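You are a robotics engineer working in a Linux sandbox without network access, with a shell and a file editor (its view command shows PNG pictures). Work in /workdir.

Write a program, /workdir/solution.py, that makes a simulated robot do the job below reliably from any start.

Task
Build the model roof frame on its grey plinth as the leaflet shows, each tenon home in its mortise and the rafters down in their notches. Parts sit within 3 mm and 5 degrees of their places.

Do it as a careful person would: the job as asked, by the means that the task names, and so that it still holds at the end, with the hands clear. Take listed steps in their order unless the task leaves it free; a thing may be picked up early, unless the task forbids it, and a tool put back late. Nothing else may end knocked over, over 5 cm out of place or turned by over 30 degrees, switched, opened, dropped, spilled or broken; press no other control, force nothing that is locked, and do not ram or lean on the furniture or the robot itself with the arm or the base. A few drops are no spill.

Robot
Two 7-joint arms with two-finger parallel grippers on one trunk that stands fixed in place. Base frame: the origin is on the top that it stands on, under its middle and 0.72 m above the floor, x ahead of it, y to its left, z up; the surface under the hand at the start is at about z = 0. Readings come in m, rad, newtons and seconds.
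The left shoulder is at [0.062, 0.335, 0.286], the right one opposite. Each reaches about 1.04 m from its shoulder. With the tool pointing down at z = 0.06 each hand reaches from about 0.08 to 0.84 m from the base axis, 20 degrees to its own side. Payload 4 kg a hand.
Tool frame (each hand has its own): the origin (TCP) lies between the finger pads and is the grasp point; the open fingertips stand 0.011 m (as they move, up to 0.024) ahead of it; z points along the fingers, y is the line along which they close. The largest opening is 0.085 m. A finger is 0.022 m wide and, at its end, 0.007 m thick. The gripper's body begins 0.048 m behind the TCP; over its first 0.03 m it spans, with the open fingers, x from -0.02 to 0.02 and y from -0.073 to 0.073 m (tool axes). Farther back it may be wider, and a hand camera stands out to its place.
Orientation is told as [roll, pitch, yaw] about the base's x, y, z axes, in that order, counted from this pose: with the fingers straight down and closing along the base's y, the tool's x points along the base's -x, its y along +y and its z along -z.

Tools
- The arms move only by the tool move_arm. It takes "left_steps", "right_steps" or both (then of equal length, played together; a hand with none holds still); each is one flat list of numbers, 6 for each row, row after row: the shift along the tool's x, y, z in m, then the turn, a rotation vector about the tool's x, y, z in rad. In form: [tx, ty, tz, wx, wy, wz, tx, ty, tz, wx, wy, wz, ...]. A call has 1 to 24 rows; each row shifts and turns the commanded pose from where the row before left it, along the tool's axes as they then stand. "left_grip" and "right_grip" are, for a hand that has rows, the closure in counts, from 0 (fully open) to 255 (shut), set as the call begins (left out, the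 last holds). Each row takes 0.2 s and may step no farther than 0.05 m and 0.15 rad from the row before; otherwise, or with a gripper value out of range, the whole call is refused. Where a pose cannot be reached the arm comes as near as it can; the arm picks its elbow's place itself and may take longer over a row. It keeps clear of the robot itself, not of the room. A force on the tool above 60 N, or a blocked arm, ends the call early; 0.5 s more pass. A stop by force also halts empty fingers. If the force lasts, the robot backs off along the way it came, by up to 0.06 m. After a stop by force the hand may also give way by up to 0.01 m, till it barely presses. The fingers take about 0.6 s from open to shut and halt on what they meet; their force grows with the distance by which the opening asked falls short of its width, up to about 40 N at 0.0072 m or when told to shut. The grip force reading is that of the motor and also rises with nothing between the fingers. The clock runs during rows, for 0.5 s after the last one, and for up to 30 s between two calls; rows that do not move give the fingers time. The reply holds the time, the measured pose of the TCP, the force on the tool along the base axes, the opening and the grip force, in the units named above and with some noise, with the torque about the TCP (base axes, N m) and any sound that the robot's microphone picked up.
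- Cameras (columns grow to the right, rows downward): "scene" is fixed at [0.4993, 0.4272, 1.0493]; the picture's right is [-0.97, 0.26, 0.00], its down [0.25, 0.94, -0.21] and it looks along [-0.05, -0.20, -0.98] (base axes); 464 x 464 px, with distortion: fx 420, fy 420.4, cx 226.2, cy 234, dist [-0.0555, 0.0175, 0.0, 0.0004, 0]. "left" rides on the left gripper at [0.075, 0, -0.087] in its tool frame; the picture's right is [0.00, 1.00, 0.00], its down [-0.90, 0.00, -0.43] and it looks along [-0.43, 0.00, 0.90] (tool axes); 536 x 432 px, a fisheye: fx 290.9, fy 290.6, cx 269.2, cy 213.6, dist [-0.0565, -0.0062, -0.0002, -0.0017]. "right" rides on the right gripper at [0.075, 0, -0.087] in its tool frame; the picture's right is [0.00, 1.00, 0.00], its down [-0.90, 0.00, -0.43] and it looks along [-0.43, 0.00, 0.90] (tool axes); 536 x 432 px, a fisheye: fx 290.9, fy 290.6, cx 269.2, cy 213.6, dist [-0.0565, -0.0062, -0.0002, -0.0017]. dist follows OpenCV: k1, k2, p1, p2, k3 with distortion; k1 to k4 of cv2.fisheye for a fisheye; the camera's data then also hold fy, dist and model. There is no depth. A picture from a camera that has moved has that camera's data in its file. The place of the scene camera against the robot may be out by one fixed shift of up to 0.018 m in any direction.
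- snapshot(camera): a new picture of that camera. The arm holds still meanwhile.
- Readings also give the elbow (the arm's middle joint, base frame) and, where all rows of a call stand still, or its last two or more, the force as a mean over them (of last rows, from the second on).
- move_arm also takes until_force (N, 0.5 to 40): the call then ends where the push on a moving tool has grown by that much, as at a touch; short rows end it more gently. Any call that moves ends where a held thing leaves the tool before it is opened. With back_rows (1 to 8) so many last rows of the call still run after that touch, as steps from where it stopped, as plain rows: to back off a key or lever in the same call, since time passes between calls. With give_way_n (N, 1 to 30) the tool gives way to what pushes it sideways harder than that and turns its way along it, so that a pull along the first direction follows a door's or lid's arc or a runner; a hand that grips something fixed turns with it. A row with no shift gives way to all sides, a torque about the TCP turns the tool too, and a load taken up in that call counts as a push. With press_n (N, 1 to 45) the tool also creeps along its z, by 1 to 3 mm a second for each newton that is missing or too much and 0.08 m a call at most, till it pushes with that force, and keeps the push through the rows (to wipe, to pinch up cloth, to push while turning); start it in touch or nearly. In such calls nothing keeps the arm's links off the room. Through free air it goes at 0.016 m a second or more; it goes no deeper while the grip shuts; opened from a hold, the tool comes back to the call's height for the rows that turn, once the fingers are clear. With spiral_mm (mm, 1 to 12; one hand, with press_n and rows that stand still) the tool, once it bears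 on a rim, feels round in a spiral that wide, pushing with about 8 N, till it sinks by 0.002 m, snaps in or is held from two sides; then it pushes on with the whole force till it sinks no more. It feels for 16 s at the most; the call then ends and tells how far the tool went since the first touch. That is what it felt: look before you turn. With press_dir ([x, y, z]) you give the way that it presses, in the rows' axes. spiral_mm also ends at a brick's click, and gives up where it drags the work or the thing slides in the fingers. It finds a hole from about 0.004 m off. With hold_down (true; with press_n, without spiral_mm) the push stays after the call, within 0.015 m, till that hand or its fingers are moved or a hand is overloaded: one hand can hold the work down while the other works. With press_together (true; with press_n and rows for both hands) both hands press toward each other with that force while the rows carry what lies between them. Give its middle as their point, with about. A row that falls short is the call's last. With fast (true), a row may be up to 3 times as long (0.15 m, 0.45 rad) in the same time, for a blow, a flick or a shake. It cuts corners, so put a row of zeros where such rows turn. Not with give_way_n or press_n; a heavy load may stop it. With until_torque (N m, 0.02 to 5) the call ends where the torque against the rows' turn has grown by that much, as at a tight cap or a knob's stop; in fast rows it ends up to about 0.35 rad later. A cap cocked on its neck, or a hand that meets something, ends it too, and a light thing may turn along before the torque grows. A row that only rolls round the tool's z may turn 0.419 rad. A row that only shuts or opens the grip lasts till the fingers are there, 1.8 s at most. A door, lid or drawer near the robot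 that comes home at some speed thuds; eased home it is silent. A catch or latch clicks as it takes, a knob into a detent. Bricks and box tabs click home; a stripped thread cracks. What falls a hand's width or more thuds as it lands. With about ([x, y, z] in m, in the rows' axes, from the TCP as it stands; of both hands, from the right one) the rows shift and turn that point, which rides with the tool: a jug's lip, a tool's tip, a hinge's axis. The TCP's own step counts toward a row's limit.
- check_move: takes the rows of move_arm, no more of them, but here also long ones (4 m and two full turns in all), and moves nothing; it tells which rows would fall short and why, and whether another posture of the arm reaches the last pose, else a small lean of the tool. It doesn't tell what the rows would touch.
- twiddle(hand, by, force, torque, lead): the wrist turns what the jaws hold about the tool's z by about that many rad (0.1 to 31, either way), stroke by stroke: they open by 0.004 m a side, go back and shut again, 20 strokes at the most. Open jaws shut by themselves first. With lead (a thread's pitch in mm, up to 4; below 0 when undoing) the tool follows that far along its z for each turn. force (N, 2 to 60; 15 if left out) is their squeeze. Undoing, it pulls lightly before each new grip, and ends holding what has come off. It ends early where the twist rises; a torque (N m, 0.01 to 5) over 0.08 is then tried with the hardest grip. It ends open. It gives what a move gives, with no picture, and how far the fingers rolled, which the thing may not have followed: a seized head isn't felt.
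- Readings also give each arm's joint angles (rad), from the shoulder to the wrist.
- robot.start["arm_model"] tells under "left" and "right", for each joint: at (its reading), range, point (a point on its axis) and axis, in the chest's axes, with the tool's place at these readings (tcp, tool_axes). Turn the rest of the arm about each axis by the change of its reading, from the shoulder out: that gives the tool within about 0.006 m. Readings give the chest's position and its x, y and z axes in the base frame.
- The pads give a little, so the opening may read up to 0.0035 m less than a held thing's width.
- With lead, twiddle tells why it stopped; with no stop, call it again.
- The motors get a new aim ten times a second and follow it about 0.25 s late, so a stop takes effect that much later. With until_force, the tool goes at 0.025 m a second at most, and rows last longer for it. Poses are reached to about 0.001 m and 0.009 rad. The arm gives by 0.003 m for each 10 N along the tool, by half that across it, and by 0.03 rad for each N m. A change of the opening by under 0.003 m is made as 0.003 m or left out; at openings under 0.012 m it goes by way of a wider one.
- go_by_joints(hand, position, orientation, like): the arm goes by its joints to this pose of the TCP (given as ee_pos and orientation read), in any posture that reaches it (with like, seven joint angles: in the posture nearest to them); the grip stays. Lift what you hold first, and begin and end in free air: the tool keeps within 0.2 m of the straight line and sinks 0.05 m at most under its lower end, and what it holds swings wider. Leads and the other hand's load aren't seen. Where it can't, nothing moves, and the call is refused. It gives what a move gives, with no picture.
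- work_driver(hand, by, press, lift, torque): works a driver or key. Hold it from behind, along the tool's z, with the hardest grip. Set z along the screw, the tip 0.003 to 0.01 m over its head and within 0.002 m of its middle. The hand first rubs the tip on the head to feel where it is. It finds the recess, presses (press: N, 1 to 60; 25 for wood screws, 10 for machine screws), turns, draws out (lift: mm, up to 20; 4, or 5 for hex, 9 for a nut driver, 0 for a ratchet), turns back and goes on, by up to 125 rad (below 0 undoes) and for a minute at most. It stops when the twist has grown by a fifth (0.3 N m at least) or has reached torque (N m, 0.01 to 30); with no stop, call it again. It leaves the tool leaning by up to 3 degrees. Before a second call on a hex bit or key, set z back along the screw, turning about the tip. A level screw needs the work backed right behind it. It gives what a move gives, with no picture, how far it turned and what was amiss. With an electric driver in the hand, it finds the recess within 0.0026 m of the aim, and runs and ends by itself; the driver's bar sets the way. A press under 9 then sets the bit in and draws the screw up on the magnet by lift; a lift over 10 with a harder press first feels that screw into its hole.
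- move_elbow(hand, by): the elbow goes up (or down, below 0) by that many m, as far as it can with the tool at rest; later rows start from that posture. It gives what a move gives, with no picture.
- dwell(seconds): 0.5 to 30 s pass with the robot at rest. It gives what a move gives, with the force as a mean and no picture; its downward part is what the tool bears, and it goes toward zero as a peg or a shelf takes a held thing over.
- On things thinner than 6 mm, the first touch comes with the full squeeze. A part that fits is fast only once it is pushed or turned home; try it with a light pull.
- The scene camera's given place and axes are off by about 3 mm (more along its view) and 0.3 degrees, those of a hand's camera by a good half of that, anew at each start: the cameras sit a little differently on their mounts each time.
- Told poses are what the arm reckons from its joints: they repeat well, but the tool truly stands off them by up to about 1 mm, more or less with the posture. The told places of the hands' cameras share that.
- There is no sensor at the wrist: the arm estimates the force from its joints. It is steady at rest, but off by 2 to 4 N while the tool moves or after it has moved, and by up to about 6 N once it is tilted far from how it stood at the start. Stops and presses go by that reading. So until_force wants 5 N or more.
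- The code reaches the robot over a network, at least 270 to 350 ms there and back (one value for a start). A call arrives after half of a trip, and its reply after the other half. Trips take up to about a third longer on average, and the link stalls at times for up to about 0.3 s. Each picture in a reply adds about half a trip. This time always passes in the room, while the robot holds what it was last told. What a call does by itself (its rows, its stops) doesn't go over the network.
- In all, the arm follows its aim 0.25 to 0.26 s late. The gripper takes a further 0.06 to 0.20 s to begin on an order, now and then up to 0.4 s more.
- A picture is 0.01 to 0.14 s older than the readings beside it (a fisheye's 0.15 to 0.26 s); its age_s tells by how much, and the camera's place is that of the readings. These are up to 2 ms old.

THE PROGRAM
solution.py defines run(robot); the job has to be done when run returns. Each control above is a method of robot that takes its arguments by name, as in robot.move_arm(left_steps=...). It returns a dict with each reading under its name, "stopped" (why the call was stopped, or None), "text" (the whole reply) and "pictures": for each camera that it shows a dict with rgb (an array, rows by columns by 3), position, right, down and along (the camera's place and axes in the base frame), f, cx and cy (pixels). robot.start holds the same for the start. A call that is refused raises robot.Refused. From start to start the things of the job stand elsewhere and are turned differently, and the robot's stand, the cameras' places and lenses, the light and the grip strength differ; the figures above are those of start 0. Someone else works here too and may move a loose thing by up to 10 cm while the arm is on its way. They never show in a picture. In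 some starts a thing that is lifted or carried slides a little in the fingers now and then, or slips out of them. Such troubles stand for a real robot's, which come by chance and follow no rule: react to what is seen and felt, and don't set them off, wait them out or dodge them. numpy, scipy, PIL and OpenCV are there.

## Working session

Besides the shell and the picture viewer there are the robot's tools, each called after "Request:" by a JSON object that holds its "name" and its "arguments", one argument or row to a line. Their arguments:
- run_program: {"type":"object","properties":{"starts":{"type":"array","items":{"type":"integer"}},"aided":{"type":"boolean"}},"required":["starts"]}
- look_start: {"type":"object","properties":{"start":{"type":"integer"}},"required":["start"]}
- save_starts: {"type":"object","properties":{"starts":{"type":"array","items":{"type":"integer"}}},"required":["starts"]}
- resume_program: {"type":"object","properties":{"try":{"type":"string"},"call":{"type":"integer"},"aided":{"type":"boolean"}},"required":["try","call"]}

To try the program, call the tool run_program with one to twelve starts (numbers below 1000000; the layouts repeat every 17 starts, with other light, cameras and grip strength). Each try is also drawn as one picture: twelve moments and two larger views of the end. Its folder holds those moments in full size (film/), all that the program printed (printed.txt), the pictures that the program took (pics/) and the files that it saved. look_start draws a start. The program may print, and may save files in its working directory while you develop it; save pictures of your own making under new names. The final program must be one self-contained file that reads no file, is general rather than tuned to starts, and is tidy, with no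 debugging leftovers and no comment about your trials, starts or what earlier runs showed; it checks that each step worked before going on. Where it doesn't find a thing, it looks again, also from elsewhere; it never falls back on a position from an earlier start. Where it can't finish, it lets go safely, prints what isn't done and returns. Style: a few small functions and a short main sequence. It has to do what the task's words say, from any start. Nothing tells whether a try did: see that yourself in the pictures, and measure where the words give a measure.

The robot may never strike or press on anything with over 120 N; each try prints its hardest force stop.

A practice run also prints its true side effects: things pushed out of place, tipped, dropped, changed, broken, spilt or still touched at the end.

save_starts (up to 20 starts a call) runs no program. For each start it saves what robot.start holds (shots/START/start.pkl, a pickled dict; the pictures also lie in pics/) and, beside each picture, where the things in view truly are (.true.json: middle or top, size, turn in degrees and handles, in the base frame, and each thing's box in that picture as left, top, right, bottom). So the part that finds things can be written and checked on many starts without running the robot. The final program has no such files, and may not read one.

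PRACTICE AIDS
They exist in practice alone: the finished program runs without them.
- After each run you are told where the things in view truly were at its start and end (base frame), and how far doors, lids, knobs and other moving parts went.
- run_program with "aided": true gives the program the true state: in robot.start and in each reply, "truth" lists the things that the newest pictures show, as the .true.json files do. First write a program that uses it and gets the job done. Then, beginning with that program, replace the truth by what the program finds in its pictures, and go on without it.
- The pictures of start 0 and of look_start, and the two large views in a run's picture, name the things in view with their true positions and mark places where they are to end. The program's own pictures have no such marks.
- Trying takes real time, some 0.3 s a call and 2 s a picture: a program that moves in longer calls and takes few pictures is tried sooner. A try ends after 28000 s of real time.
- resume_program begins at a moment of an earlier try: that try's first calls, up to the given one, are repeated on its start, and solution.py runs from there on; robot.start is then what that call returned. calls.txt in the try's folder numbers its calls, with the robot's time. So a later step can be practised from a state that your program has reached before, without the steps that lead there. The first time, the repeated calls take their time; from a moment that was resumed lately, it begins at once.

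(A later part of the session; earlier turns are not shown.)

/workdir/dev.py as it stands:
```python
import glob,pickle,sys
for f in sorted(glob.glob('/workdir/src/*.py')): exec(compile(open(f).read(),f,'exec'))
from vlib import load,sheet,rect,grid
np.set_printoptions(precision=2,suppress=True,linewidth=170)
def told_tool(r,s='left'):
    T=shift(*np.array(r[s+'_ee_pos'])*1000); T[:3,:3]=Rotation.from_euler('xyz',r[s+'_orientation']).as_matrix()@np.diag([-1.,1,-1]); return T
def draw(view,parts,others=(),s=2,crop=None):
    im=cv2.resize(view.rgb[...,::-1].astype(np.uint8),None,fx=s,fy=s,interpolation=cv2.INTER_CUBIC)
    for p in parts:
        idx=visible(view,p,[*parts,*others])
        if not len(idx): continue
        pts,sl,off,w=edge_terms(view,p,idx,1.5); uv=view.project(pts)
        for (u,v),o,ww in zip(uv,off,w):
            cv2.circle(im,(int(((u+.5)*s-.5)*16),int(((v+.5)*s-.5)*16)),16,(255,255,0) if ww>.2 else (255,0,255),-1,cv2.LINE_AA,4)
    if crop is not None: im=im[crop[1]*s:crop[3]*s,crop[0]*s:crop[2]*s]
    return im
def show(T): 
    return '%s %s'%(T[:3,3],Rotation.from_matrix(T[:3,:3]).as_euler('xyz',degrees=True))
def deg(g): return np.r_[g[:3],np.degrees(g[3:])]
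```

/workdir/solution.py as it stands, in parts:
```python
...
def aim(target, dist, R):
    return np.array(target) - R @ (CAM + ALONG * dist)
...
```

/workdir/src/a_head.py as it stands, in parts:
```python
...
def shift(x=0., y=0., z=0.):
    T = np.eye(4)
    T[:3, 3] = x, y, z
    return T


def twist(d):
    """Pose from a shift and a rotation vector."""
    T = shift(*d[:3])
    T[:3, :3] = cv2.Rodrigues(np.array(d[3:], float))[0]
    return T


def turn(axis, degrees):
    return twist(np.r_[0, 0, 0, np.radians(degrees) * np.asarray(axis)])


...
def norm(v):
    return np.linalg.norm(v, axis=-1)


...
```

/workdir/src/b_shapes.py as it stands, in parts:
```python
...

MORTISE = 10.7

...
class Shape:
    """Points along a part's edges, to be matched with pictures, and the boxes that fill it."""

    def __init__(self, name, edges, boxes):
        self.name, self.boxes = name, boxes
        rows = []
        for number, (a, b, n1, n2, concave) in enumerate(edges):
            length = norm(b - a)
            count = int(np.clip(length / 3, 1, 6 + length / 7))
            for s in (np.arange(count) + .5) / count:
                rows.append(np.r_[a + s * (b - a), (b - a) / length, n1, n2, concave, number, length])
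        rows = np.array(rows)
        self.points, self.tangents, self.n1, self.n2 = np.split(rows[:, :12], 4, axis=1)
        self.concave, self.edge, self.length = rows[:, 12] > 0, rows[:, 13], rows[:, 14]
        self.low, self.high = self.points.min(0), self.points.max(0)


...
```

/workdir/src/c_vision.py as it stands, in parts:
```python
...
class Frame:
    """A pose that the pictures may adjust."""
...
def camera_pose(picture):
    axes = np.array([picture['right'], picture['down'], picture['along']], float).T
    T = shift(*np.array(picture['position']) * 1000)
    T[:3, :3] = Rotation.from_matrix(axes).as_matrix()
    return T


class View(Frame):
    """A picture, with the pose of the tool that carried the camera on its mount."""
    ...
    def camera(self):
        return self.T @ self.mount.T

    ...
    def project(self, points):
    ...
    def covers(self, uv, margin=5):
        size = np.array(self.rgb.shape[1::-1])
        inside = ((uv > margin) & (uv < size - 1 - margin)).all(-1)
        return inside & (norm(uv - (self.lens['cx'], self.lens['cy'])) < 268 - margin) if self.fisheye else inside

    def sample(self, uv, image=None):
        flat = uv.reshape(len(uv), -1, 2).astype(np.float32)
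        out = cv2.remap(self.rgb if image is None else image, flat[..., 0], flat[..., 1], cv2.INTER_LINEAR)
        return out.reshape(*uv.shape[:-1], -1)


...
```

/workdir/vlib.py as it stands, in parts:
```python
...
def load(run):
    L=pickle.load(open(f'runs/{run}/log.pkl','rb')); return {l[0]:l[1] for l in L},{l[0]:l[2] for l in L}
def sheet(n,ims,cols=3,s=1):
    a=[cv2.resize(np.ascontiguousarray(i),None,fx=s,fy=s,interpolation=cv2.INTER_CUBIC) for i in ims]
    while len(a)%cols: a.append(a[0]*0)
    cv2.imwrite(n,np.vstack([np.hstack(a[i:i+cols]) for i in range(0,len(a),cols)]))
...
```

```bash
cd /workdir
sed -i 's/MORTISE = 10.7/MORTISE = 10.8/' src/b_shapes.py
cat > src/d_arm.py <<'E'
# ---------------------------------------------------------------- the arm

class Trouble(Exception):
    """A step went wrong; it may be tried again."""


def pointing_down(x, y, z, yaw):
    return shift(x, y, z) @ turn(Z, yaw) @ turn(Y, 180)


class Arm:
    """One arm: its commanded pose (aim), its measured pose (told) and its camera."""

    def __init__(self, robot, side):
        self.robot, self.side = robot, side
        self.read(robot.start)
        self.aim = self.told
        model = robot.start['arm_model'][side]
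        shoulder, elbow, wrist = np.array(model['point'])[1::2] * 1000
        self.shoulder = shoulder + np.array(robot.start['chest position']) * 1000
        self.upper, self.fore = norm(elbow - shoulder), norm(wrist - elbow)
        self.length = norm(np.array(model['tcp']) * 1000 - wrist)
        self.mount = Frame(inv(self.told) @ camera_pose(robot.start['pictures'][side]))

    def read(self, reply):
        self.told = shift(*np.array(reply[self.side + '_ee_pos']) * 1000)
        self.told[:3, :3] = Rotation.from_euler('xyz', reply[self.side + '_orientation']).as_matrix()
        self.told = self.told @ turn(Y, 180)
        self.opening = reply[self.side + '_width'] * 1000
        self.force = np.array(reply[self.side + '_force'])

    def posture(self, T):
        """Distance from shoulder to wrist, and the wrist's bend and roll (degrees), with the elbow up."""
        to_wrist = T[:3, 3] - self.length * T[:3, 2] - self.shoulder
        span = norm(to_wrist)
        hinge = np.cross(Z, to_wrist) / norm(to_wrist[:2])
        droop = np.arccos(np.clip((span ** 2 + self.fore ** 2 - self.upper ** 2) / (2 * span * self.fore), -1, 1))
        forearm = turn(hinge, np.degrees(droop))[:3, :3] @ to_wrist / span
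        axis = np.cross(T[:3, 2], forearm)
        return span, np.degrees(np.arccos(forearm @ T[:3, 2])), np.degrees(np.arctan2(axis @ T[:3, 0], axis @ T[:3, 1]))

    def reaches(self, T):
        span, bend, roll = self.posture(T)
        return 262 < span < self.upper + self.fore - 14 and 8 < bend < 110 and abs(roll) < 150

    def between(self, A, B, step=45.):
        """Poses from A to B on a straight line, rolling the way round that the wrist allows."""
        roll = self.posture(B)[2] - self.posture(A)[2]
        swing = gap(A, B @ turn(Z, -roll))[3:]
        whole = norm(swing + np.radians(roll) * Z)
        count = int(max(norm(B[:3, 3] - A[:3, 3]) / step, whole / (step / 330)) - 1e-6) + 1
        poses = []
        for s in np.arange(1, count + 1) / count:
            poses.append(A @ twist(np.r_[0, 0, 0, swing * s]) @ turn(Z, roll * s))
            poses[-1][:3, 3] = A[:3, 3] + s * (B[:3, 3] - A[:3, 3])
        return poses

    def move(self, *goals, opening=None, step=45., **options):
        """Goes through the goals; returns why it stopped early, or None."""
        poses = [self.aim]
        for goal in goals:
            poses += self.between(poses[-1], goal, step)
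        if opening is not None:
            options[self.side + '_grip'] = int(np.clip(255 - 3 * opening, 0, 255))
        for first in range(0, len(poses) - 1, 24):
            leg = poses[first:first + 25]
            rows = np.array([gap(a, b) for a, b in zip(leg, leg[1:])]) * np.repeat([.001, 1], 3)
            reply = self.robot.move_arm(**{self.side + '_steps': rows.ravel().tolist()}, **options)
            self.read(reply)
            self.aim = leg[-1]
            if reply['stopped'] or 'out of reach' in reply['text']:
                self.aim = self.stopped_at(leg) if 'as was asked' in str(reply['stopped']) else self.told
                return reply['stopped'] or 'out of reach'

    def stopped_at(self, leg):
        """The commanded pose after a touch: on the rows' line, as far along as the tool got."""
        poses = [T for a, b in zip(leg, leg[1:]) for T in self.between(a, b, max(.1, norm(gap(a, b)[:3]) / 20))]
        return min([leg[0]] + poses, key=lambda T: norm(T[:3, 3] - self.told[:3, 3]))

    def grip(self, opening):
        self.move(self.aim, opening=opening)

    def look(self):
        picture = self.robot.snapshot(camera=self.side)['pictures'][self.side]
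        return View(picture, self.told, self.mount, self.opening)


E
cat > devhook.py <<'E'
# ---- development hooks
import pickle, time, traceback
np.set_printoptions(precision=2, suppress=True, linewidth=200)
LOG, NOTE, STATE = [], [''], {}
def show(T): return '%s %s' % (T[:3, 3], Rotation.from_matrix(T[:3, :3]).as_euler('xyz', degrees=True))
def deg(g): return np.r_[g[:3], np.degrees(g[3:])]
class Spy:
    def __init__(s, robot): s.r, s.start, s.Refused, s.n, s.last = robot, robot.start, robot.Refused, 0, robot.start
    def __getattr__(s, name):
        def call(**kw):
            r = getattr(s.r, name)(**kw); s.n += 1; STATE['n'] = s.n
            if name == 'snapshot':
                job = STATE.get('job')
                world = [(p.shape.name, p.T.copy(), p.held) for p in job.parts] if job else None
                LOG.append(dict(n=s.n, cam=kw['camera'], pic=dict(r['pictures'][kw['camera']]), truth=r.get('truth'), world=world, mount=job.arm.mount.T.copy() if job else None,
                                read={k: v for k, v in s.last.items() if k not in ('pictures', 'truth', 'arm_model')}))
            elif 'clock' in r:
                s.last = r; STATE['last'] = r
                if r['stopped'] and 'as was asked' not in r['stopped'] or 'reach' in r['text'] or 'sound' in r['text'] or 'heard' in r['text']:
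                    print('  !!', s.n, r['clock'], [l for l in r['text'].split('\n') if not l.startswith(('left_', 'right_', 'chest', 'clock', 'left joints', 'right joints'))], r['left_joint angles'])
            return r
        return call
_run = run
def run(robot):
    t = time.time(); spy = Spy(robot)
    try: _run(spy)
    finally:
        pickle.dump(dict(log=LOG, start=robot.start), open('log.pkl', 'wb'))
        print('real', round(time.time() - t), 'cpu', round(time.process_time()), 'calls', spy.n, 'pics', len(LOG))
E
cat > src/e_find.py <<'E'
# ---------------------------------------------------------------- finding things

def ground_points(area, step, z):
    x, y = np.meshgrid(np.arange(area[0], area[1], step), np.arange(area[2], area[3], step))
    return np.stack([x, y, np.full_like(x, z, float)], -1)


def greenness(rgb):
    return (rgb[..., 1] - rgb[..., 0]) / (rgb.sum(-1) + 30)


def outline(mask, points):
    """Pose, length and width of the rectangle round the mask's largest patch; None without one."""
    count, labels, stats, _ = cv2.connectedComponentsWithStats(mask.astype(np.uint8))
    if count < 2:
        return None
    patch = points[labels == 1 + stats[1:, cv2.CC_STAT_AREA].argmax()]
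    (x, y), (a, b), angle = cv2.minAreaRect(patch[:, :2].astype(np.float32))
    angle = (angle + 90 * (b > a) + 90) % 180 - 90
    return shift(x, y, patch[0, 2]) @ turn(Z, angle), max(a, b), min(a, b)


def find_mat(view):
    points = ground_points((0, 1200, -600, 600), 4, 9)
    uv = view.project(points)
    green = (greenness(view.sample(uv)) > .04) & view.covers(uv) & (view.sample(uv)[..., 1] > view.sample(uv)[..., 2])
    return outline(cv2.morphologyEx(green.astype(np.uint8), cv2.MORPH_CLOSE, np.ones((11, 11))), points)


E
cat src/*.py > solution.py; cat >> solution.py <<'E'
def run(robot):
    L, R = Arm(robot, 'left'), Arm(robot, 'right')
    R.move(shift(0, 0, 380 - R.aim[2, 3]) @ R.aim, pointing_down(330, -230, 400, -20))
    pic = robot.snapshot(camera='scene')['pictures']['scene']
    mat, a, b = find_mat(View(pic, np.eye(4), Frame(camera_pose(pic))))
    print(show(mat), a, b)
    for x, y, z, yaw in [(-170, 10, 240, -90), (10, 20, 190, -90), (200, 0, 170, -90), (180, -10, 170, -260), (-20, 10, 190, -260), (-150, 20, 230, -180)]:
        T = mat @ pointing_down(x, y, z, yaw)
        print(L.reaches(T), np.array(L.posture(T)), L.move(T), deg(gap(L.aim, L.told)), np.degrees(STATE['last']['left_joint angles']))
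        L.look()
E
cat devhook.py >> solution.py
```

```text
(no output)
```

Request:
{"name": "run_program", "arguments": {
  "starts": [1,3,4],
  "aided": true
}}

```text
start 1: the program ran to its end; ended at 26 s after 14 calls; force stops 0; side effects: none; picture: runs/006_start1/film.png
truly, at the start (base frame, m): model plinth middle [0.562, 0.204, 0.02], turned 179.0 degrees; long model post middle [0.359, 0.308, 0.067], turned 179.0 degrees; long model post middle [0.311, 0.308, 0.067], turned 179.0 degrees; long model post middle [0.263, 0.309, 0.067], turned 179.0 degrees; long model post middle [0.359, 0.356, 0.067], turned 179.0 degrees; model tie beam middle [0.931, 0.204, 0.009], turned -27.0 degrees; short model post middle [0.311, 0.356, 0.048], turned 179.0 degrees; model tie beam middle [0.472, 0.342, 0.017], turned -91.0 degrees; short model post middle [0.263, 0.357, 0.048], turned 179.0 degrees; notched model beam middle [0.767, 0.226, 0.017], turned -91.0 degrees; notched model beam middle [0.815, 0.225, 0.017], turned -91.0 degrees; notched model beam middle [0.863, 0.224, 0.017], turned -91.0 degrees; model rafter pair middle [0.38, 0.178, 0.067], turned 179.0 degrees; model rafter pair middle [0.334, 0.179, 0.067], turned 179.0 degrees; model rafter pair middle [0.288, 0.18, 0.067], turned 179.0 degrees; model rafter pair middle [0.242, 0.18, 0.067], turned 179.0 degrees
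truly, at the end (base frame, m): model plinth middle [0.562, 0.204, 0.02], turned 179.0 degrees; long model post middle [0.359, 0.308, 0.067], turned 179.0 degrees; long model post middle [0.311, 0.308, 0.067], turned 179.0 degrees; long model post middle [0.263, 0.309, 0.067], turned 179.0 degrees; long model post middle [0.359, 0.356, 0.067], turned 179.0 degrees; model tie beam middle [0.931, 0.204, 0.009], turned -27.0 degrees; short model post middle [0.311, 0.356, 0.048], turned 179.0 degrees; model tie beam middle [0.472, 0.342, 0.017], turned -91.0 degrees; short model post middle [0.263, 0.357, 0.048], turned 179.0 degrees; notched model beam middle [0.767, 0.226, 0.017], turned -91.0 degrees; notched model beam middle [0.815, 0.225, 0.017], turned -91.0 degrees; notched model beam middle [0.863, 0.224, 0.017], turned -91.0 degrees; model rafter pair middle [0.38, 0.178, 0.067], turned 179.0 degrees; model rafter pair middle [0.334, 0.179, 0.067], turned 179.0 degrees; model rafter pair middle [0.288, 0.18, 0.067], turned 179.0 degrees; model rafter pair middle [0.242, 0.18, 0.067], turned 179.0 degrees
[557.52 223.56   9.  ] [ 0.    0.   -0.67] 676.2356567382812 287.41546630859375
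True [ 439.41   62.93 -106.07] None [-0.46 -0.35 -0.7  -0.11 -0.11  0.14] [   5.5     8.71  -11.92  108.52    1.89   62.8  -107.31]
True [564.01  65.82 -99.48] None [-0.24  0.34 -0.3   0.   -0.23  0.03] [   3.61   33.52   -9.68   81.07    5.67   65.78 -103.42]
False [737.38 105.96 -98.55] None [-0.41 -0.51 -1.1  -0.11 -0.23  0.02] [  8.42  70.82  -5.33   7.28   4.98 101.7  -98.49]
True [719.92  92.8   70.39] None [ 0.6  -0.31 -1.5   0.11  0.    0.03] [  5.9   63.88 -21.49  24.98  19.31  92.48  65.89]
True [538.65  63.16  68.79] None [ 0.13  0.37 -0.9   0.17  0.    0.03] [ -4.93  32.03 -25.78  87.09  15.01  64.11  56.72]
True [446.73  61.62 -13.66] None [-0.37 -0.17 -0.6  -0.    0.29  0.1 ] [  4.41  11.4  -10.89 107.2    2.52  61.31 -15.53]
real 32 cpu 0 calls 14 pics 7

start 3: the program ran to its end; ended at 27 s after 14 calls; force stops 0; side effects: none; picture: runs/006_start3/film.png
truly, at the start (base frame, m): model plinth middle [0.507, 0.187, 0.02], turned 180.0 degrees; long model post middle [0.303, 0.289, 0.067], turned 180.0 degrees; long model post middle [0.255, 0.29, 0.067], turned 180.0 degrees; long model post middle [0.207, 0.29, 0.067], turned 180.0 degrees; long model post middle [0.303, 0.337, 0.067], turned 180.0 degrees; model tie beam middle [0.598, 0.324, 0.017], turned -90.0 degrees; short model post middle [0.255, 0.338, 0.048], turned 180.0 degrees; model tie beam middle [0.416, 0.325, 0.017], turned -90.0 degrees; short model post middle [0.207, 0.338, 0.048], turned 180.0 degrees; notched model beam middle [0.712, 0.211, 0.017], turned -90.0 degrees; notched model beam middle [0.897, 0.243, 0.013], turned 116.0 degrees; notched model beam middle [0.794, 0.15, 0.017], turned -96.0 degrees; model rafter pair middle [0.325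, 0.16, 0.067], turned 180.0 degrees; model rafter pair middle [0.279, 0.161, 0.067], turned 180.0 degrees; model rafter pair middle [0.233, 0.161, 0.067], turned 180.0 degrees; model rafter pair middle [0.187, 0.161, 0.067], turned 180.0 degrees
truly, at the end (base frame, m): model plinth middle [0.507, 0.187, 0.02], turned 180.0 degrees; long model post middle [0.303, 0.289, 0.067], turned 180.0 degrees; long model post middle [0.255, 0.29, 0.067], turned 180.0 degrees; long model post middle [0.207, 0.29, 0.067], turned 180.0 degrees; long model post middle [0.303, 0.337, 0.067], turned 180.0 degrees; model tie beam middle [0.598, 0.324, 0.017], turned -90.0 degrees; short model post middle [0.255, 0.338, 0.048], turned 180.0 degrees; model tie beam middle [0.416, 0.325, 0.017], turned -90.0 degrees; short model post middle [0.207, 0.338, 0.048], turned 180.0 degrees; notched model beam middle [0.712, 0.211, 0.017], turned -90.0 degrees; notched model beam middle [0.897, 0.243, 0.013], turned 116.0 degrees; notched model beam middle [0.794, 0.15, 0.017], turned -96.0 degrees; model rafter pair middle [0.325, 0.16, 0.067], turned 180.0 degrees; model rafter pair middle [0.279, 0.161, 0.067], turned 180.0 degrees; model rafter pair middle [0.233, 0.161, 0.067], turned 180.0 degrees; model rafter pair middle [0.187, 0.161, 0.067], turned 180.0 degrees
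[511.64 199.39   9.  ] [ 0.    0.   -0.36] 673.005615234375 285.1373596191406
True [ 412.86   62.17 -113.32] None [-0.15  0.2  -0.1  -0.29  0.11 -0.06] [  15.3     4.01   -8.19  114.02    0.8    61.88 -113.5 ]
True [ 527.41   62.07 -103.63] None [ 0.07  0.24 -0.8  -0.17  0.   -0.17] [  10.89   28.02   -3.61   90.18    1.89   61.71 -104.79]
True [ 697.99   85.6  -101.46] None [ 0.65  0.86 -1.   -0.17  0.   -0.17] [  10.6    56.72   -2.18   38.27    1.78   84.8  -101.81]
True [681.3   81.59  67.33] None [-0.29 -1.4   0.2  -0.17 -0.    0.06] [  2.18  56.89 -32.2   44.29  26.53  84.11  56.21]
True [503.53  59.89  64.23] None [-0.43 -0.38  0.3   0.11  0.    0.06] [-10.43  30.42 -39.08  94.6   21.08  62.51  45.72]
True [417.76  60.49 -20.3 ] None [-0.06  0.13  0.5   0.    0.11 -0.04] [ -2.92   7.91 -25.5  112.47   4.01  60.28 -24.12]
real 35 cpu 0 calls 14 pics 7

start 4: the program ran to its end; ended at 25 s after 14 calls; force stops 0; side effects: none; picture: runs/006_start4/film.png
truly, at the start (base frame, m): model plinth middle [0.487, 0.175, 0.02], turned 177.0 degrees; long model post middle [0.287, 0.286, 0.067], turned 177.0 degrees; long model post middle [0.239, 0.288, 0.067], turned 177.0 degrees; long model post middle [0.191, 0.291, 0.067], turned 177.0 degrees; long model post middle [0.289, 0.334, 0.067], turned 177.0 degrees; model tie beam middle [0.587, 0.327, 0.017], turned -86.0 degrees; short model post middle [0.241, 0.336, 0.048], turned 177.0 degrees; model tie beam middle [0.421, 0.371, 0.009], turned -93.0 degrees; short model post middle [0.193, 0.339, 0.048], turned 177.0 degrees; notched model beam middle [0.703, 0.24, 0.017], turned 90.0 degrees; notched model beam middle [0.74, 0.188, 0.017], turned -93.0 degrees; notched model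 beam middle [0.887, 0.15, 0.008], turned 68.0 degrees; model rafter pair middle [0.303, 0.156, 0.067], turned 177.0 degrees; model rafter pair middle [0.257, 0.158, 0.067], turned 177.0 degrees; model rafter pair middle [0.212, 0.161, 0.067], turned 177.0 degrees; model rafter pair middle [0.166, 0.163, 0.067], turned 177.0 degrees
truly, at the end (base frame, m): model plinth middle [0.487, 0.175, 0.02], turned 177.0 degrees; long model post middle [0.287, 0.286, 0.067], turned 177.0 degrees; long model post middle [0.239, 0.288, 0.067], turned 177.0 degrees; long model post middle [0.191, 0.291, 0.067], turned 177.0 degrees; long model post middle [0.289, 0.334, 0.067], turned 177.0 degrees; model tie beam middle [0.587, 0.327, 0.017], turned -86.0 degrees; short model post middle [0.241, 0.336, 0.048], turned 177.0 degrees; model tie beam middle [0.421, 0.371, 0.009], turned -93.0 degrees; short model post middle [0.193, 0.339, 0.048], turned 177.0 degrees; notched model beam middle [0.703, 0.24, 0.017], turned 90.0 degrees; notched model beam middle [0.74, 0.188, 0.017], turned -93.0 degrees; notched model beam middle [0.887, 0.15, 0.008], turned 68.0 degrees; model rafter pair middle [0.303, 0.156, 0.067], turned 177.0 degrees; model rafter pair middle [0.257, 0.158, 0.067], turned 177.0 degrees; model rafter pair middle [0.212, 0.161, 0.067], turned 177.0 degrees; model rafter pair middle [0.166, 0.163, 0.067], turned 177.0 degrees
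[485.38 199.17   9.  ] [ 0.    0.   -2.53] 677.2235107421875 287.8376770019531
True [ 393.51   61.95 -112.17] None [ 0.24 -0.09 -0.3  -0.11 -0.11  0.06] [  17.48    0.29   -6.07  117.69    0.     61.82 -110.98]
True [ 504.92   60.01 -102.36] None [ 0.41  0.54 -0.2  -0.   -0.17 -0.11] [  12.78   25.1    -1.6    95.11    0.57   59.7  -102.22]
True [ 674.52   80.14 -100.48] None [ 0.36  0.4  -0.2  -0.   -0.17 -0.11] [  12.09   51.91   -0.69   48.47    0.4    79.53 -100.21]
True [657.66  76.9   68.29] None [ 0.09 -0.33 -0.8   0.11 -0.17 -0.04] [  0.57  53.23 -34.78  53.57  27.79  79.98  54.09]
True [480.96  58.02  65.46] None [-0.49  0.27 -0.8   0.23 -0.06 -0.22] [-12.89  27.9  -42.4   99.41  21.43  60.91  45.49]
True [397.94  60.03 -18.94] None [ 0.17 -0.54 -0.1   0.    0.4  -0.03] [ -8.02   4.3  -30.08 116.31   2.58  59.7  -20.8 ]
real 33 cpu 0 calls 14 pics 7
```

```bash
cd /workdir; ls runs; cat runs/*6_start1/printed.txt
```

```text
002_start1
003_start0
004_start0
005_start0
006_start1
006_start3
006_start4
[557.52 223.56   9.  ] [ 0.    0.   -0.67] 676.2356567382812 287.41546630859375
True [ 439.41   62.93 -106.07] None [-0.46 -0.35 -0.7  -0.11 -0.11  0.14] [   5.5     8.71  -11.92  108.52    1.89   62.8  -107.31]
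True [564.01  65.82 -99.48] None [-0.24  0.34 -0.3   0.   -0.23  0.03] [   3.61   33.52   -9.68   81.07    5.67   65.78 -103.42]
False [737.38 105.96 -98.55] None [-0.41 -0.51 -1.1  -0.11 -0.23  0.02] [  8.42  70.82  -5.33   7.28   4.98 101.7  -98.49]
True [719.92  92.8   70.39] None [ 0.6  -0.31 -1.5   0.11  0.    0.03] [  5.9   63.88 -21.49  24.98  19.31  92.48  65.89]
True [538.65  63.16  68.79] None [ 0.13  0.37 -0.9   0.17  0.    0.03] [ -4.93  32.03 -25.78  87.09  15.01  64.11  56.72]
True [446.73  61.62 -13.66] None [-0.37 -0.17 -0.6  -0.    0.29  0.1 ] [  4.41  11.4  -10.89 107.2    2.52  61.31 -15.53]
real 32 cpu 0 calls 14 pics 7
```

```bash
cd /workdir; python3 - <<'E'
s=open('devhook.py').read()
s=s.replace("""    t = time.time(); spy = Spy(robot)
    try: _run(spy)
    finally:
""","""    import sys
    t = time.time(); spy = Spy(robot); out = sys.stdout; sys.stdout = open('debug.txt', 'w', buffering=1)
    try: _run(spy)
    finally:
        sys.stdout = out
        print(''.join(open('debug.txt').readlines()[-1:])[:200], end='')
""")
old=open('devhook.py').read()
open('devhook.py','w').write(s)
t=open('solution.py').read().replace(old,s); open('solution.py','w').write(t)
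E
```

```text
(no output)
```

Request:
{"name": "run_program", "arguments": {
  "starts": [12,13,16,11]
}}

```text
start 12: the program ran to its end; ended at 25 s after 14 calls; force stops 0; side effects: none; picture: runs/007_start12/film.png
truly, at the start (base frame, m): model plinth middle [0.479, 0.179, 0.02], turned -180.0 degrees; long model post middle [0.274, 0.28, 0.067], turned -180.0 degrees; long model post middle [0.226, 0.28, 0.067], turned -180.0 degrees; long model post middle [0.178, 0.279, 0.067], turned -180.0 degrees; long model post middle [0.274, 0.328, 0.067], turned -180.0 degrees; model tie beam middle [0.587, 0.373, 0.009], turned -94.0 degrees; short model post middle [0.226, 0.328, 0.048], turned -180.0 degrees; model tie beam middle [0.373, 0.379, 0.009], turned 93.0 degrees; short model post middle [0.178, 0.327, 0.048], turned -180.0 degrees; notched model beam middle [0.684, 0.205, 0.017], turned -90.0 degrees; notched model beam middle [0.904, 0.193, 0.008], turned -71.0 degrees; notched model beam middle [0.78, 0.205, 0.017], turned -90.0 degrees; model rafter pair middle [0.297, 0.151, 0.067], turned -180.0 degrees; model rafter pair middle [0.251, 0.151, 0.067], turned -180.0 degrees; model rafter pair middle [0.205, 0.15, 0.067], turned -180.0 degrees; model rafter pair middle [0.159, 0.15, 0.067], turned -180.0 degrees
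truly, at the end (base frame, m): model plinth middle [0.479, 0.179, 0.02], turned -180.0 degrees; long model post middle [0.274, 0.28, 0.067], turned -180.0 degrees; long model post middle [0.226, 0.28, 0.067], turned -180.0 degrees; long model post middle [0.178, 0.279, 0.067], turned -180.0 degrees; long model post middle [0.274, 0.328, 0.067], turned -180.0 degrees; model tie beam middle [0.587, 0.373, 0.009], turned -94.0 degrees; short model post middle [0.226, 0.328, 0.048], turned -180.0 degrees; model tie beam middle [0.373, 0.379, 0.009], turned 93.0 degrees; short model post middle [0.178, 0.327, 0.048], turned -180.0 degrees; notched model beam middle [0.684, 0.205, 0.017], turned -90.0 degrees; notched model beam middle [0.904, 0.193, 0.008], turned -71.0 degrees; notched model beam middle [0.78, 0.205, 0.017], turned -90.0 degrees; model rafter pair middle [0.297, 0.151, 0.067], turned -180.0 degrees; model rafter pair middle [0.251, 0.151, 0.067], turned -180.0 degrees; model rafter pair middle [0.205, 0.15, 0.067], turned -180.0 degrees; model rafter pair middle [0.159, 0.15, 0.067], turned -180.0 degrees
True [399.61  60.02 -22.55] None [-0.4  -0.5  -0.3  -0.11 -0.11 -0.09] [  5.61   4.18 -16.62 115.91   1.32  60.1  -22.92]
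real 31 cpu 0 calls 14 pics 7

start 13: the program ran to its end; ended at 25 s after 14 calls; force stops 0; side effects: none; picture: runs/007_start13/film.png
truly, at the start (base frame, m): model plinth middle [0.496, 0.191, 0.02], turned 178.0 degrees; long model post middle [0.294, 0.298, 0.067], turned 178.0 degrees; long model post middle [0.246, 0.3, 0.067], turned 178.0 degrees; long model post middle [0.198, 0.301, 0.067], turned 178.0 degrees; long model post middle [0.296, 0.346, 0.067], turned 178.0 degrees; model tie beam middle [0.606, 0.297, 0.017], turned -90.0 degrees; short model post middle [0.248, 0.348, 0.048], turned 178.0 degrees; model tie beam middle [0.408, 0.331, 0.017], turned -92.0 degrees; short model post middle [0.2, 0.349, 0.048], turned 178.0 degrees; notched model beam middle [0.867, 0.25, 0.009], turned 92.0 degrees; notched model beam middle [0.746, 0.161, 0.017], turned 87.0 degrees; notched model beam middle [0.798, 0.207, 0.017], turned -92.0 degrees; model rafter pair middle [0.313, 0.169, 0.067], turned 178.0 degrees; model rafter pair middle [0.267, 0.17, 0.067], turned 178.0 degrees; model rafter pair middle [0.221, 0.172, 0.067], turned 178.0 degrees; model rafter pair middle [0.175, 0.173, 0.067], turned 178.0 degrees
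truly, at the end (base frame, m): model plinth middle [0.496, 0.191, 0.02], turned 178.0 degrees; long model post middle [0.294, 0.298, 0.067], turned 178.0 degrees; long model post middle [0.246, 0.3, 0.067], turned 178.0 degrees; long model post middle [0.198, 0.301, 0.067], turned 178.0 degrees; long model post middle [0.296, 0.346, 0.067], turned 178.0 degrees; model tie beam middle [0.606, 0.297, 0.017], turned -90.0 degrees; short model post middle [0.248, 0.348, 0.048], turned 178.0 degrees; model tie beam middle [0.408, 0.331, 0.017], turned -92.0 degrees; short model post middle [0.2, 0.349, 0.048], turned 178.0 degrees; notched model beam middle [0.867, 0.25, 0.009], turned 92.0 degrees; notched model beam middle [0.746, 0.161, 0.017], turned 87.0 degrees; notched model beam middle [0.798, 0.207, 0.017], turned -92.0 degrees; model rafter pair middle [0.313, 0.169, 0.067], turned 178.0 degrees; model rafter pair middle [0.267, 0.17, 0.067], turned 178.0 degrees; model rafter pair middle [0.221, 0.172, 0.067], turned 178.0 degrees; model rafter pair middle [0.175, 0.173, 0.067], turned 178.0 degrees
True [409.73  60.25 -14.86] None [0.64 0.02 0.6  0.17 0.   0.05] [ -4.53   6.47 -22.57 113.79   3.09  60.22 -17.3 ]
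real 30 cpu 0 calls 14 pics 7

start 16: the program ran to its end; ended at 25 s after 14 calls; force stops 0; side effects: none; picture: runs/007_start16/film.png
truly, at the start (base frame, m): model plinth middle [0.569, 0.165, 0.02], turned 177.0 degrees; long model post middle [0.37, 0.278, 0.067], turned 177.0 degrees; long model post middle [0.322, 0.28, 0.067], turned 177.0 degrees; long model post middle [0.274, 0.283, 0.067], turned 177.0 degrees; long model post middle [0.373, 0.326, 0.067], turned 177.0 degrees; model tie beam middle [0.667, 0.296, 0.017], turned -93.0 degrees; short model post middle [0.325, 0.328, 0.048], turned 177.0 degrees; model tie beam middle [0.506, 0.327, 0.017], turned -61.0 degrees; short model post middle [0.277, 0.331, 0.048], turned 177.0 degrees; notched model beam middle [0.775, 0.178, 0.017], turned -93.0 degrees; notched model beam middle [0.823, 0.175, 0.017], turned -93.0 degrees; notched model beam middle [0.921, 0.14, 0.015], turned 74.0 degrees; model rafter pair middle [0.386, 0.148, 0.067], turned 177.0 degrees; model rafter pair middle [0.34, 0.15, 0.067], turned 177.0 degrees; model rafter pair middle [0.294, 0.153, 0.067], turned 177.0 degrees; model rafter pair middle [0.248, 0.156, 0.067], turned 177.0 degrees
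truly, at the end (base frame, m): model plinth middle [0.569, 0.165, 0.02], turned 177.0 degrees; long model post middle [0.37, 0.278, 0.067], turned 177.0 degrees; long model post middle [0.322, 0.28, 0.067], turned 177.0 degrees; long model post middle [0.274, 0.283, 0.067], turned 177.0 degrees; long model post middle [0.373, 0.326, 0.067], turned 177.0 degrees; model tie beam middle [0.667, 0.296, 0.017], turned -93.0 degrees; short model post middle [0.325, 0.328, 0.048], turned 177.0 degrees; model tie beam middle [0.506, 0.327, 0.017], turned -61.0 degrees; short model post middle [0.277, 0.331, 0.048], turned 177.0 degrees; notched model beam middle [0.775, 0.178, 0.017], turned -93.0 degrees; notched model beam middle [0.823, 0.175, 0.017], turned -93.0 degrees; notched model beam middle [0.921, 0.14, 0.015], turned 74.0 degrees; model rafter pair middle [0.386, 0.148, 0.067], turned 177.0 degrees; model rafter pair middle [0.34, 0.15, 0.067], turned 177.0 degrees; model rafter pair middle [0.294, 0.153, 0.067], turned 177.0 degrees; model rafter pair middle [0.248, 0.156, 0.067], turned 177.0 degrees
True [454.4   61.99 -13.85] None [-1.28  0.34 -0.7  -0.29  0.17 -0.1 ] [ 32.77  12.38  20.28 106.23  -5.21  61.88  -7.22]
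real 31 cpu 0 calls 14 pics 7

start 11: the program ran to its end; ended at 26 s after 14 calls; force stops 0; side effects: none; picture: runs/007_start11/film.png
truly, at the start (base frame, m): model plinth middle [0.509, 0.178, 0.02], turned 180.0 degrees; long model post middle [0.305, 0.28, 0.067], turned 180.0 degrees; long model post middle [0.257, 0.281, 0.067], turned 180.0 degrees; long model post middle [0.209, 0.281, 0.067], turned 180.0 degrees; long model post middle [0.305, 0.328, 0.067], turned 180.0 degrees; model tie beam middle [0.682, 0.283, 0.017], turned -179.0 degrees; short model post middle [0.257, 0.329, 0.048], turned 180.0 degrees; model tie beam middle [0.418, 0.315, 0.017], turned -90.0 degrees; short model post middle [0.209, 0.329, 0.048], turned 180.0 degrees; notched model beam middle [0.714, 0.201, 0.017], turned -90.0 degrees; notched model beam middle [0.762, 0.201, 0.017], turned -90.0 degrees; notched model beam middle [0.817, 0.257, 0.017], turned -82.0 degrees; model rafter pair middle [0.326, 0.151, 0.067], turned 180.0 degrees; model rafter pair middle [0.28, 0.151, 0.067], turned 180.0 degrees; model rafter pair middle [0.234, 0.152, 0.067], turned 180.0 degrees; model rafter pair middle [0.188, 0.152, 0.067], turned 180.0 degrees
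truly, at the end (base frame, m): model plinth middle [0.509, 0.178, 0.02], turned 180.0 degrees; long model post middle [0.305, 0.28, 0.067], turned 180.0 degrees; long model post middle [0.257, 0.281, 0.067], turned 180.0 degrees; long model post middle [0.209, 0.281, 0.067], turned 180.0 degrees; long model post middle [0.305, 0.328, 0.067], turned 180.0 degrees; model tie beam middle [0.682, 0.283, 0.017], turned -179.0 degrees; short model post middle [0.257, 0.329, 0.048], turned 180.0 degrees; model tie beam middle [0.418, 0.315, 0.017], turned -90.0 degrees; short model post middle [0.209, 0.329, 0.048], turned 180.0 degrees; notched model beam middle [0.714, 0.201, 0.017], turned -90.0 degrees; notched model beam middle [0.762, 0.201, 0.017], turned -90.0 degrees; notched model beam middle [0.817, 0.257, 0.017], turned -82.0 degrees; model rafter pair middle [0.326, 0.151, 0.067], turned 180.0 degrees; model rafter pair middle [0.28, 0.151, 0.067], turned 180.0 degrees; model rafter pair middle [0.234, 0.152, 0.067], turned 180.0 degrees; model rafter pair middle [0.188, 0.152, 0.067], turned 180.0 degrees
True [409.73  60.22 -20.25] None [-0.26 -0.43  0.6  -0.11  0.29 -0.05] [  8.42   5.9  -12.2  114.19   1.38  59.82 -20.8 ]
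real 31 cpu 0 calls 14 pics 7
```

```bash
cd /workdir; cat >> dev.py <<'E'
class Fake:
    def __init__(s,start): s.start=start
def load_run(run):
    d=pickle.load(open(f'/workdir/runs/{run}/log.pkl','rb')); arm=Arm(Fake(d['start']),'left'); views=[]
    for e in d['log']:
        if e['cam']=='scene': v=View(e['pic'],np.eye(4),Frame(camera_pose(e['pic'])))
        else:
            arm.read(e['read']); v=View(e['pic'],arm.told,arm.mount,arm.opening)
        v.e=e; views.append(v)
    return d,arm,views
E
python3 -c "
from dev import *
d,arm,V=load_run('007_start13'); d,arm,W=load_run('006_start4')
sheet('v/a.png',[v.rgb[...,::-1].astype(np.uint8) for v in V[1:]+W[1:4]])
"
```

```text
(no output)
```

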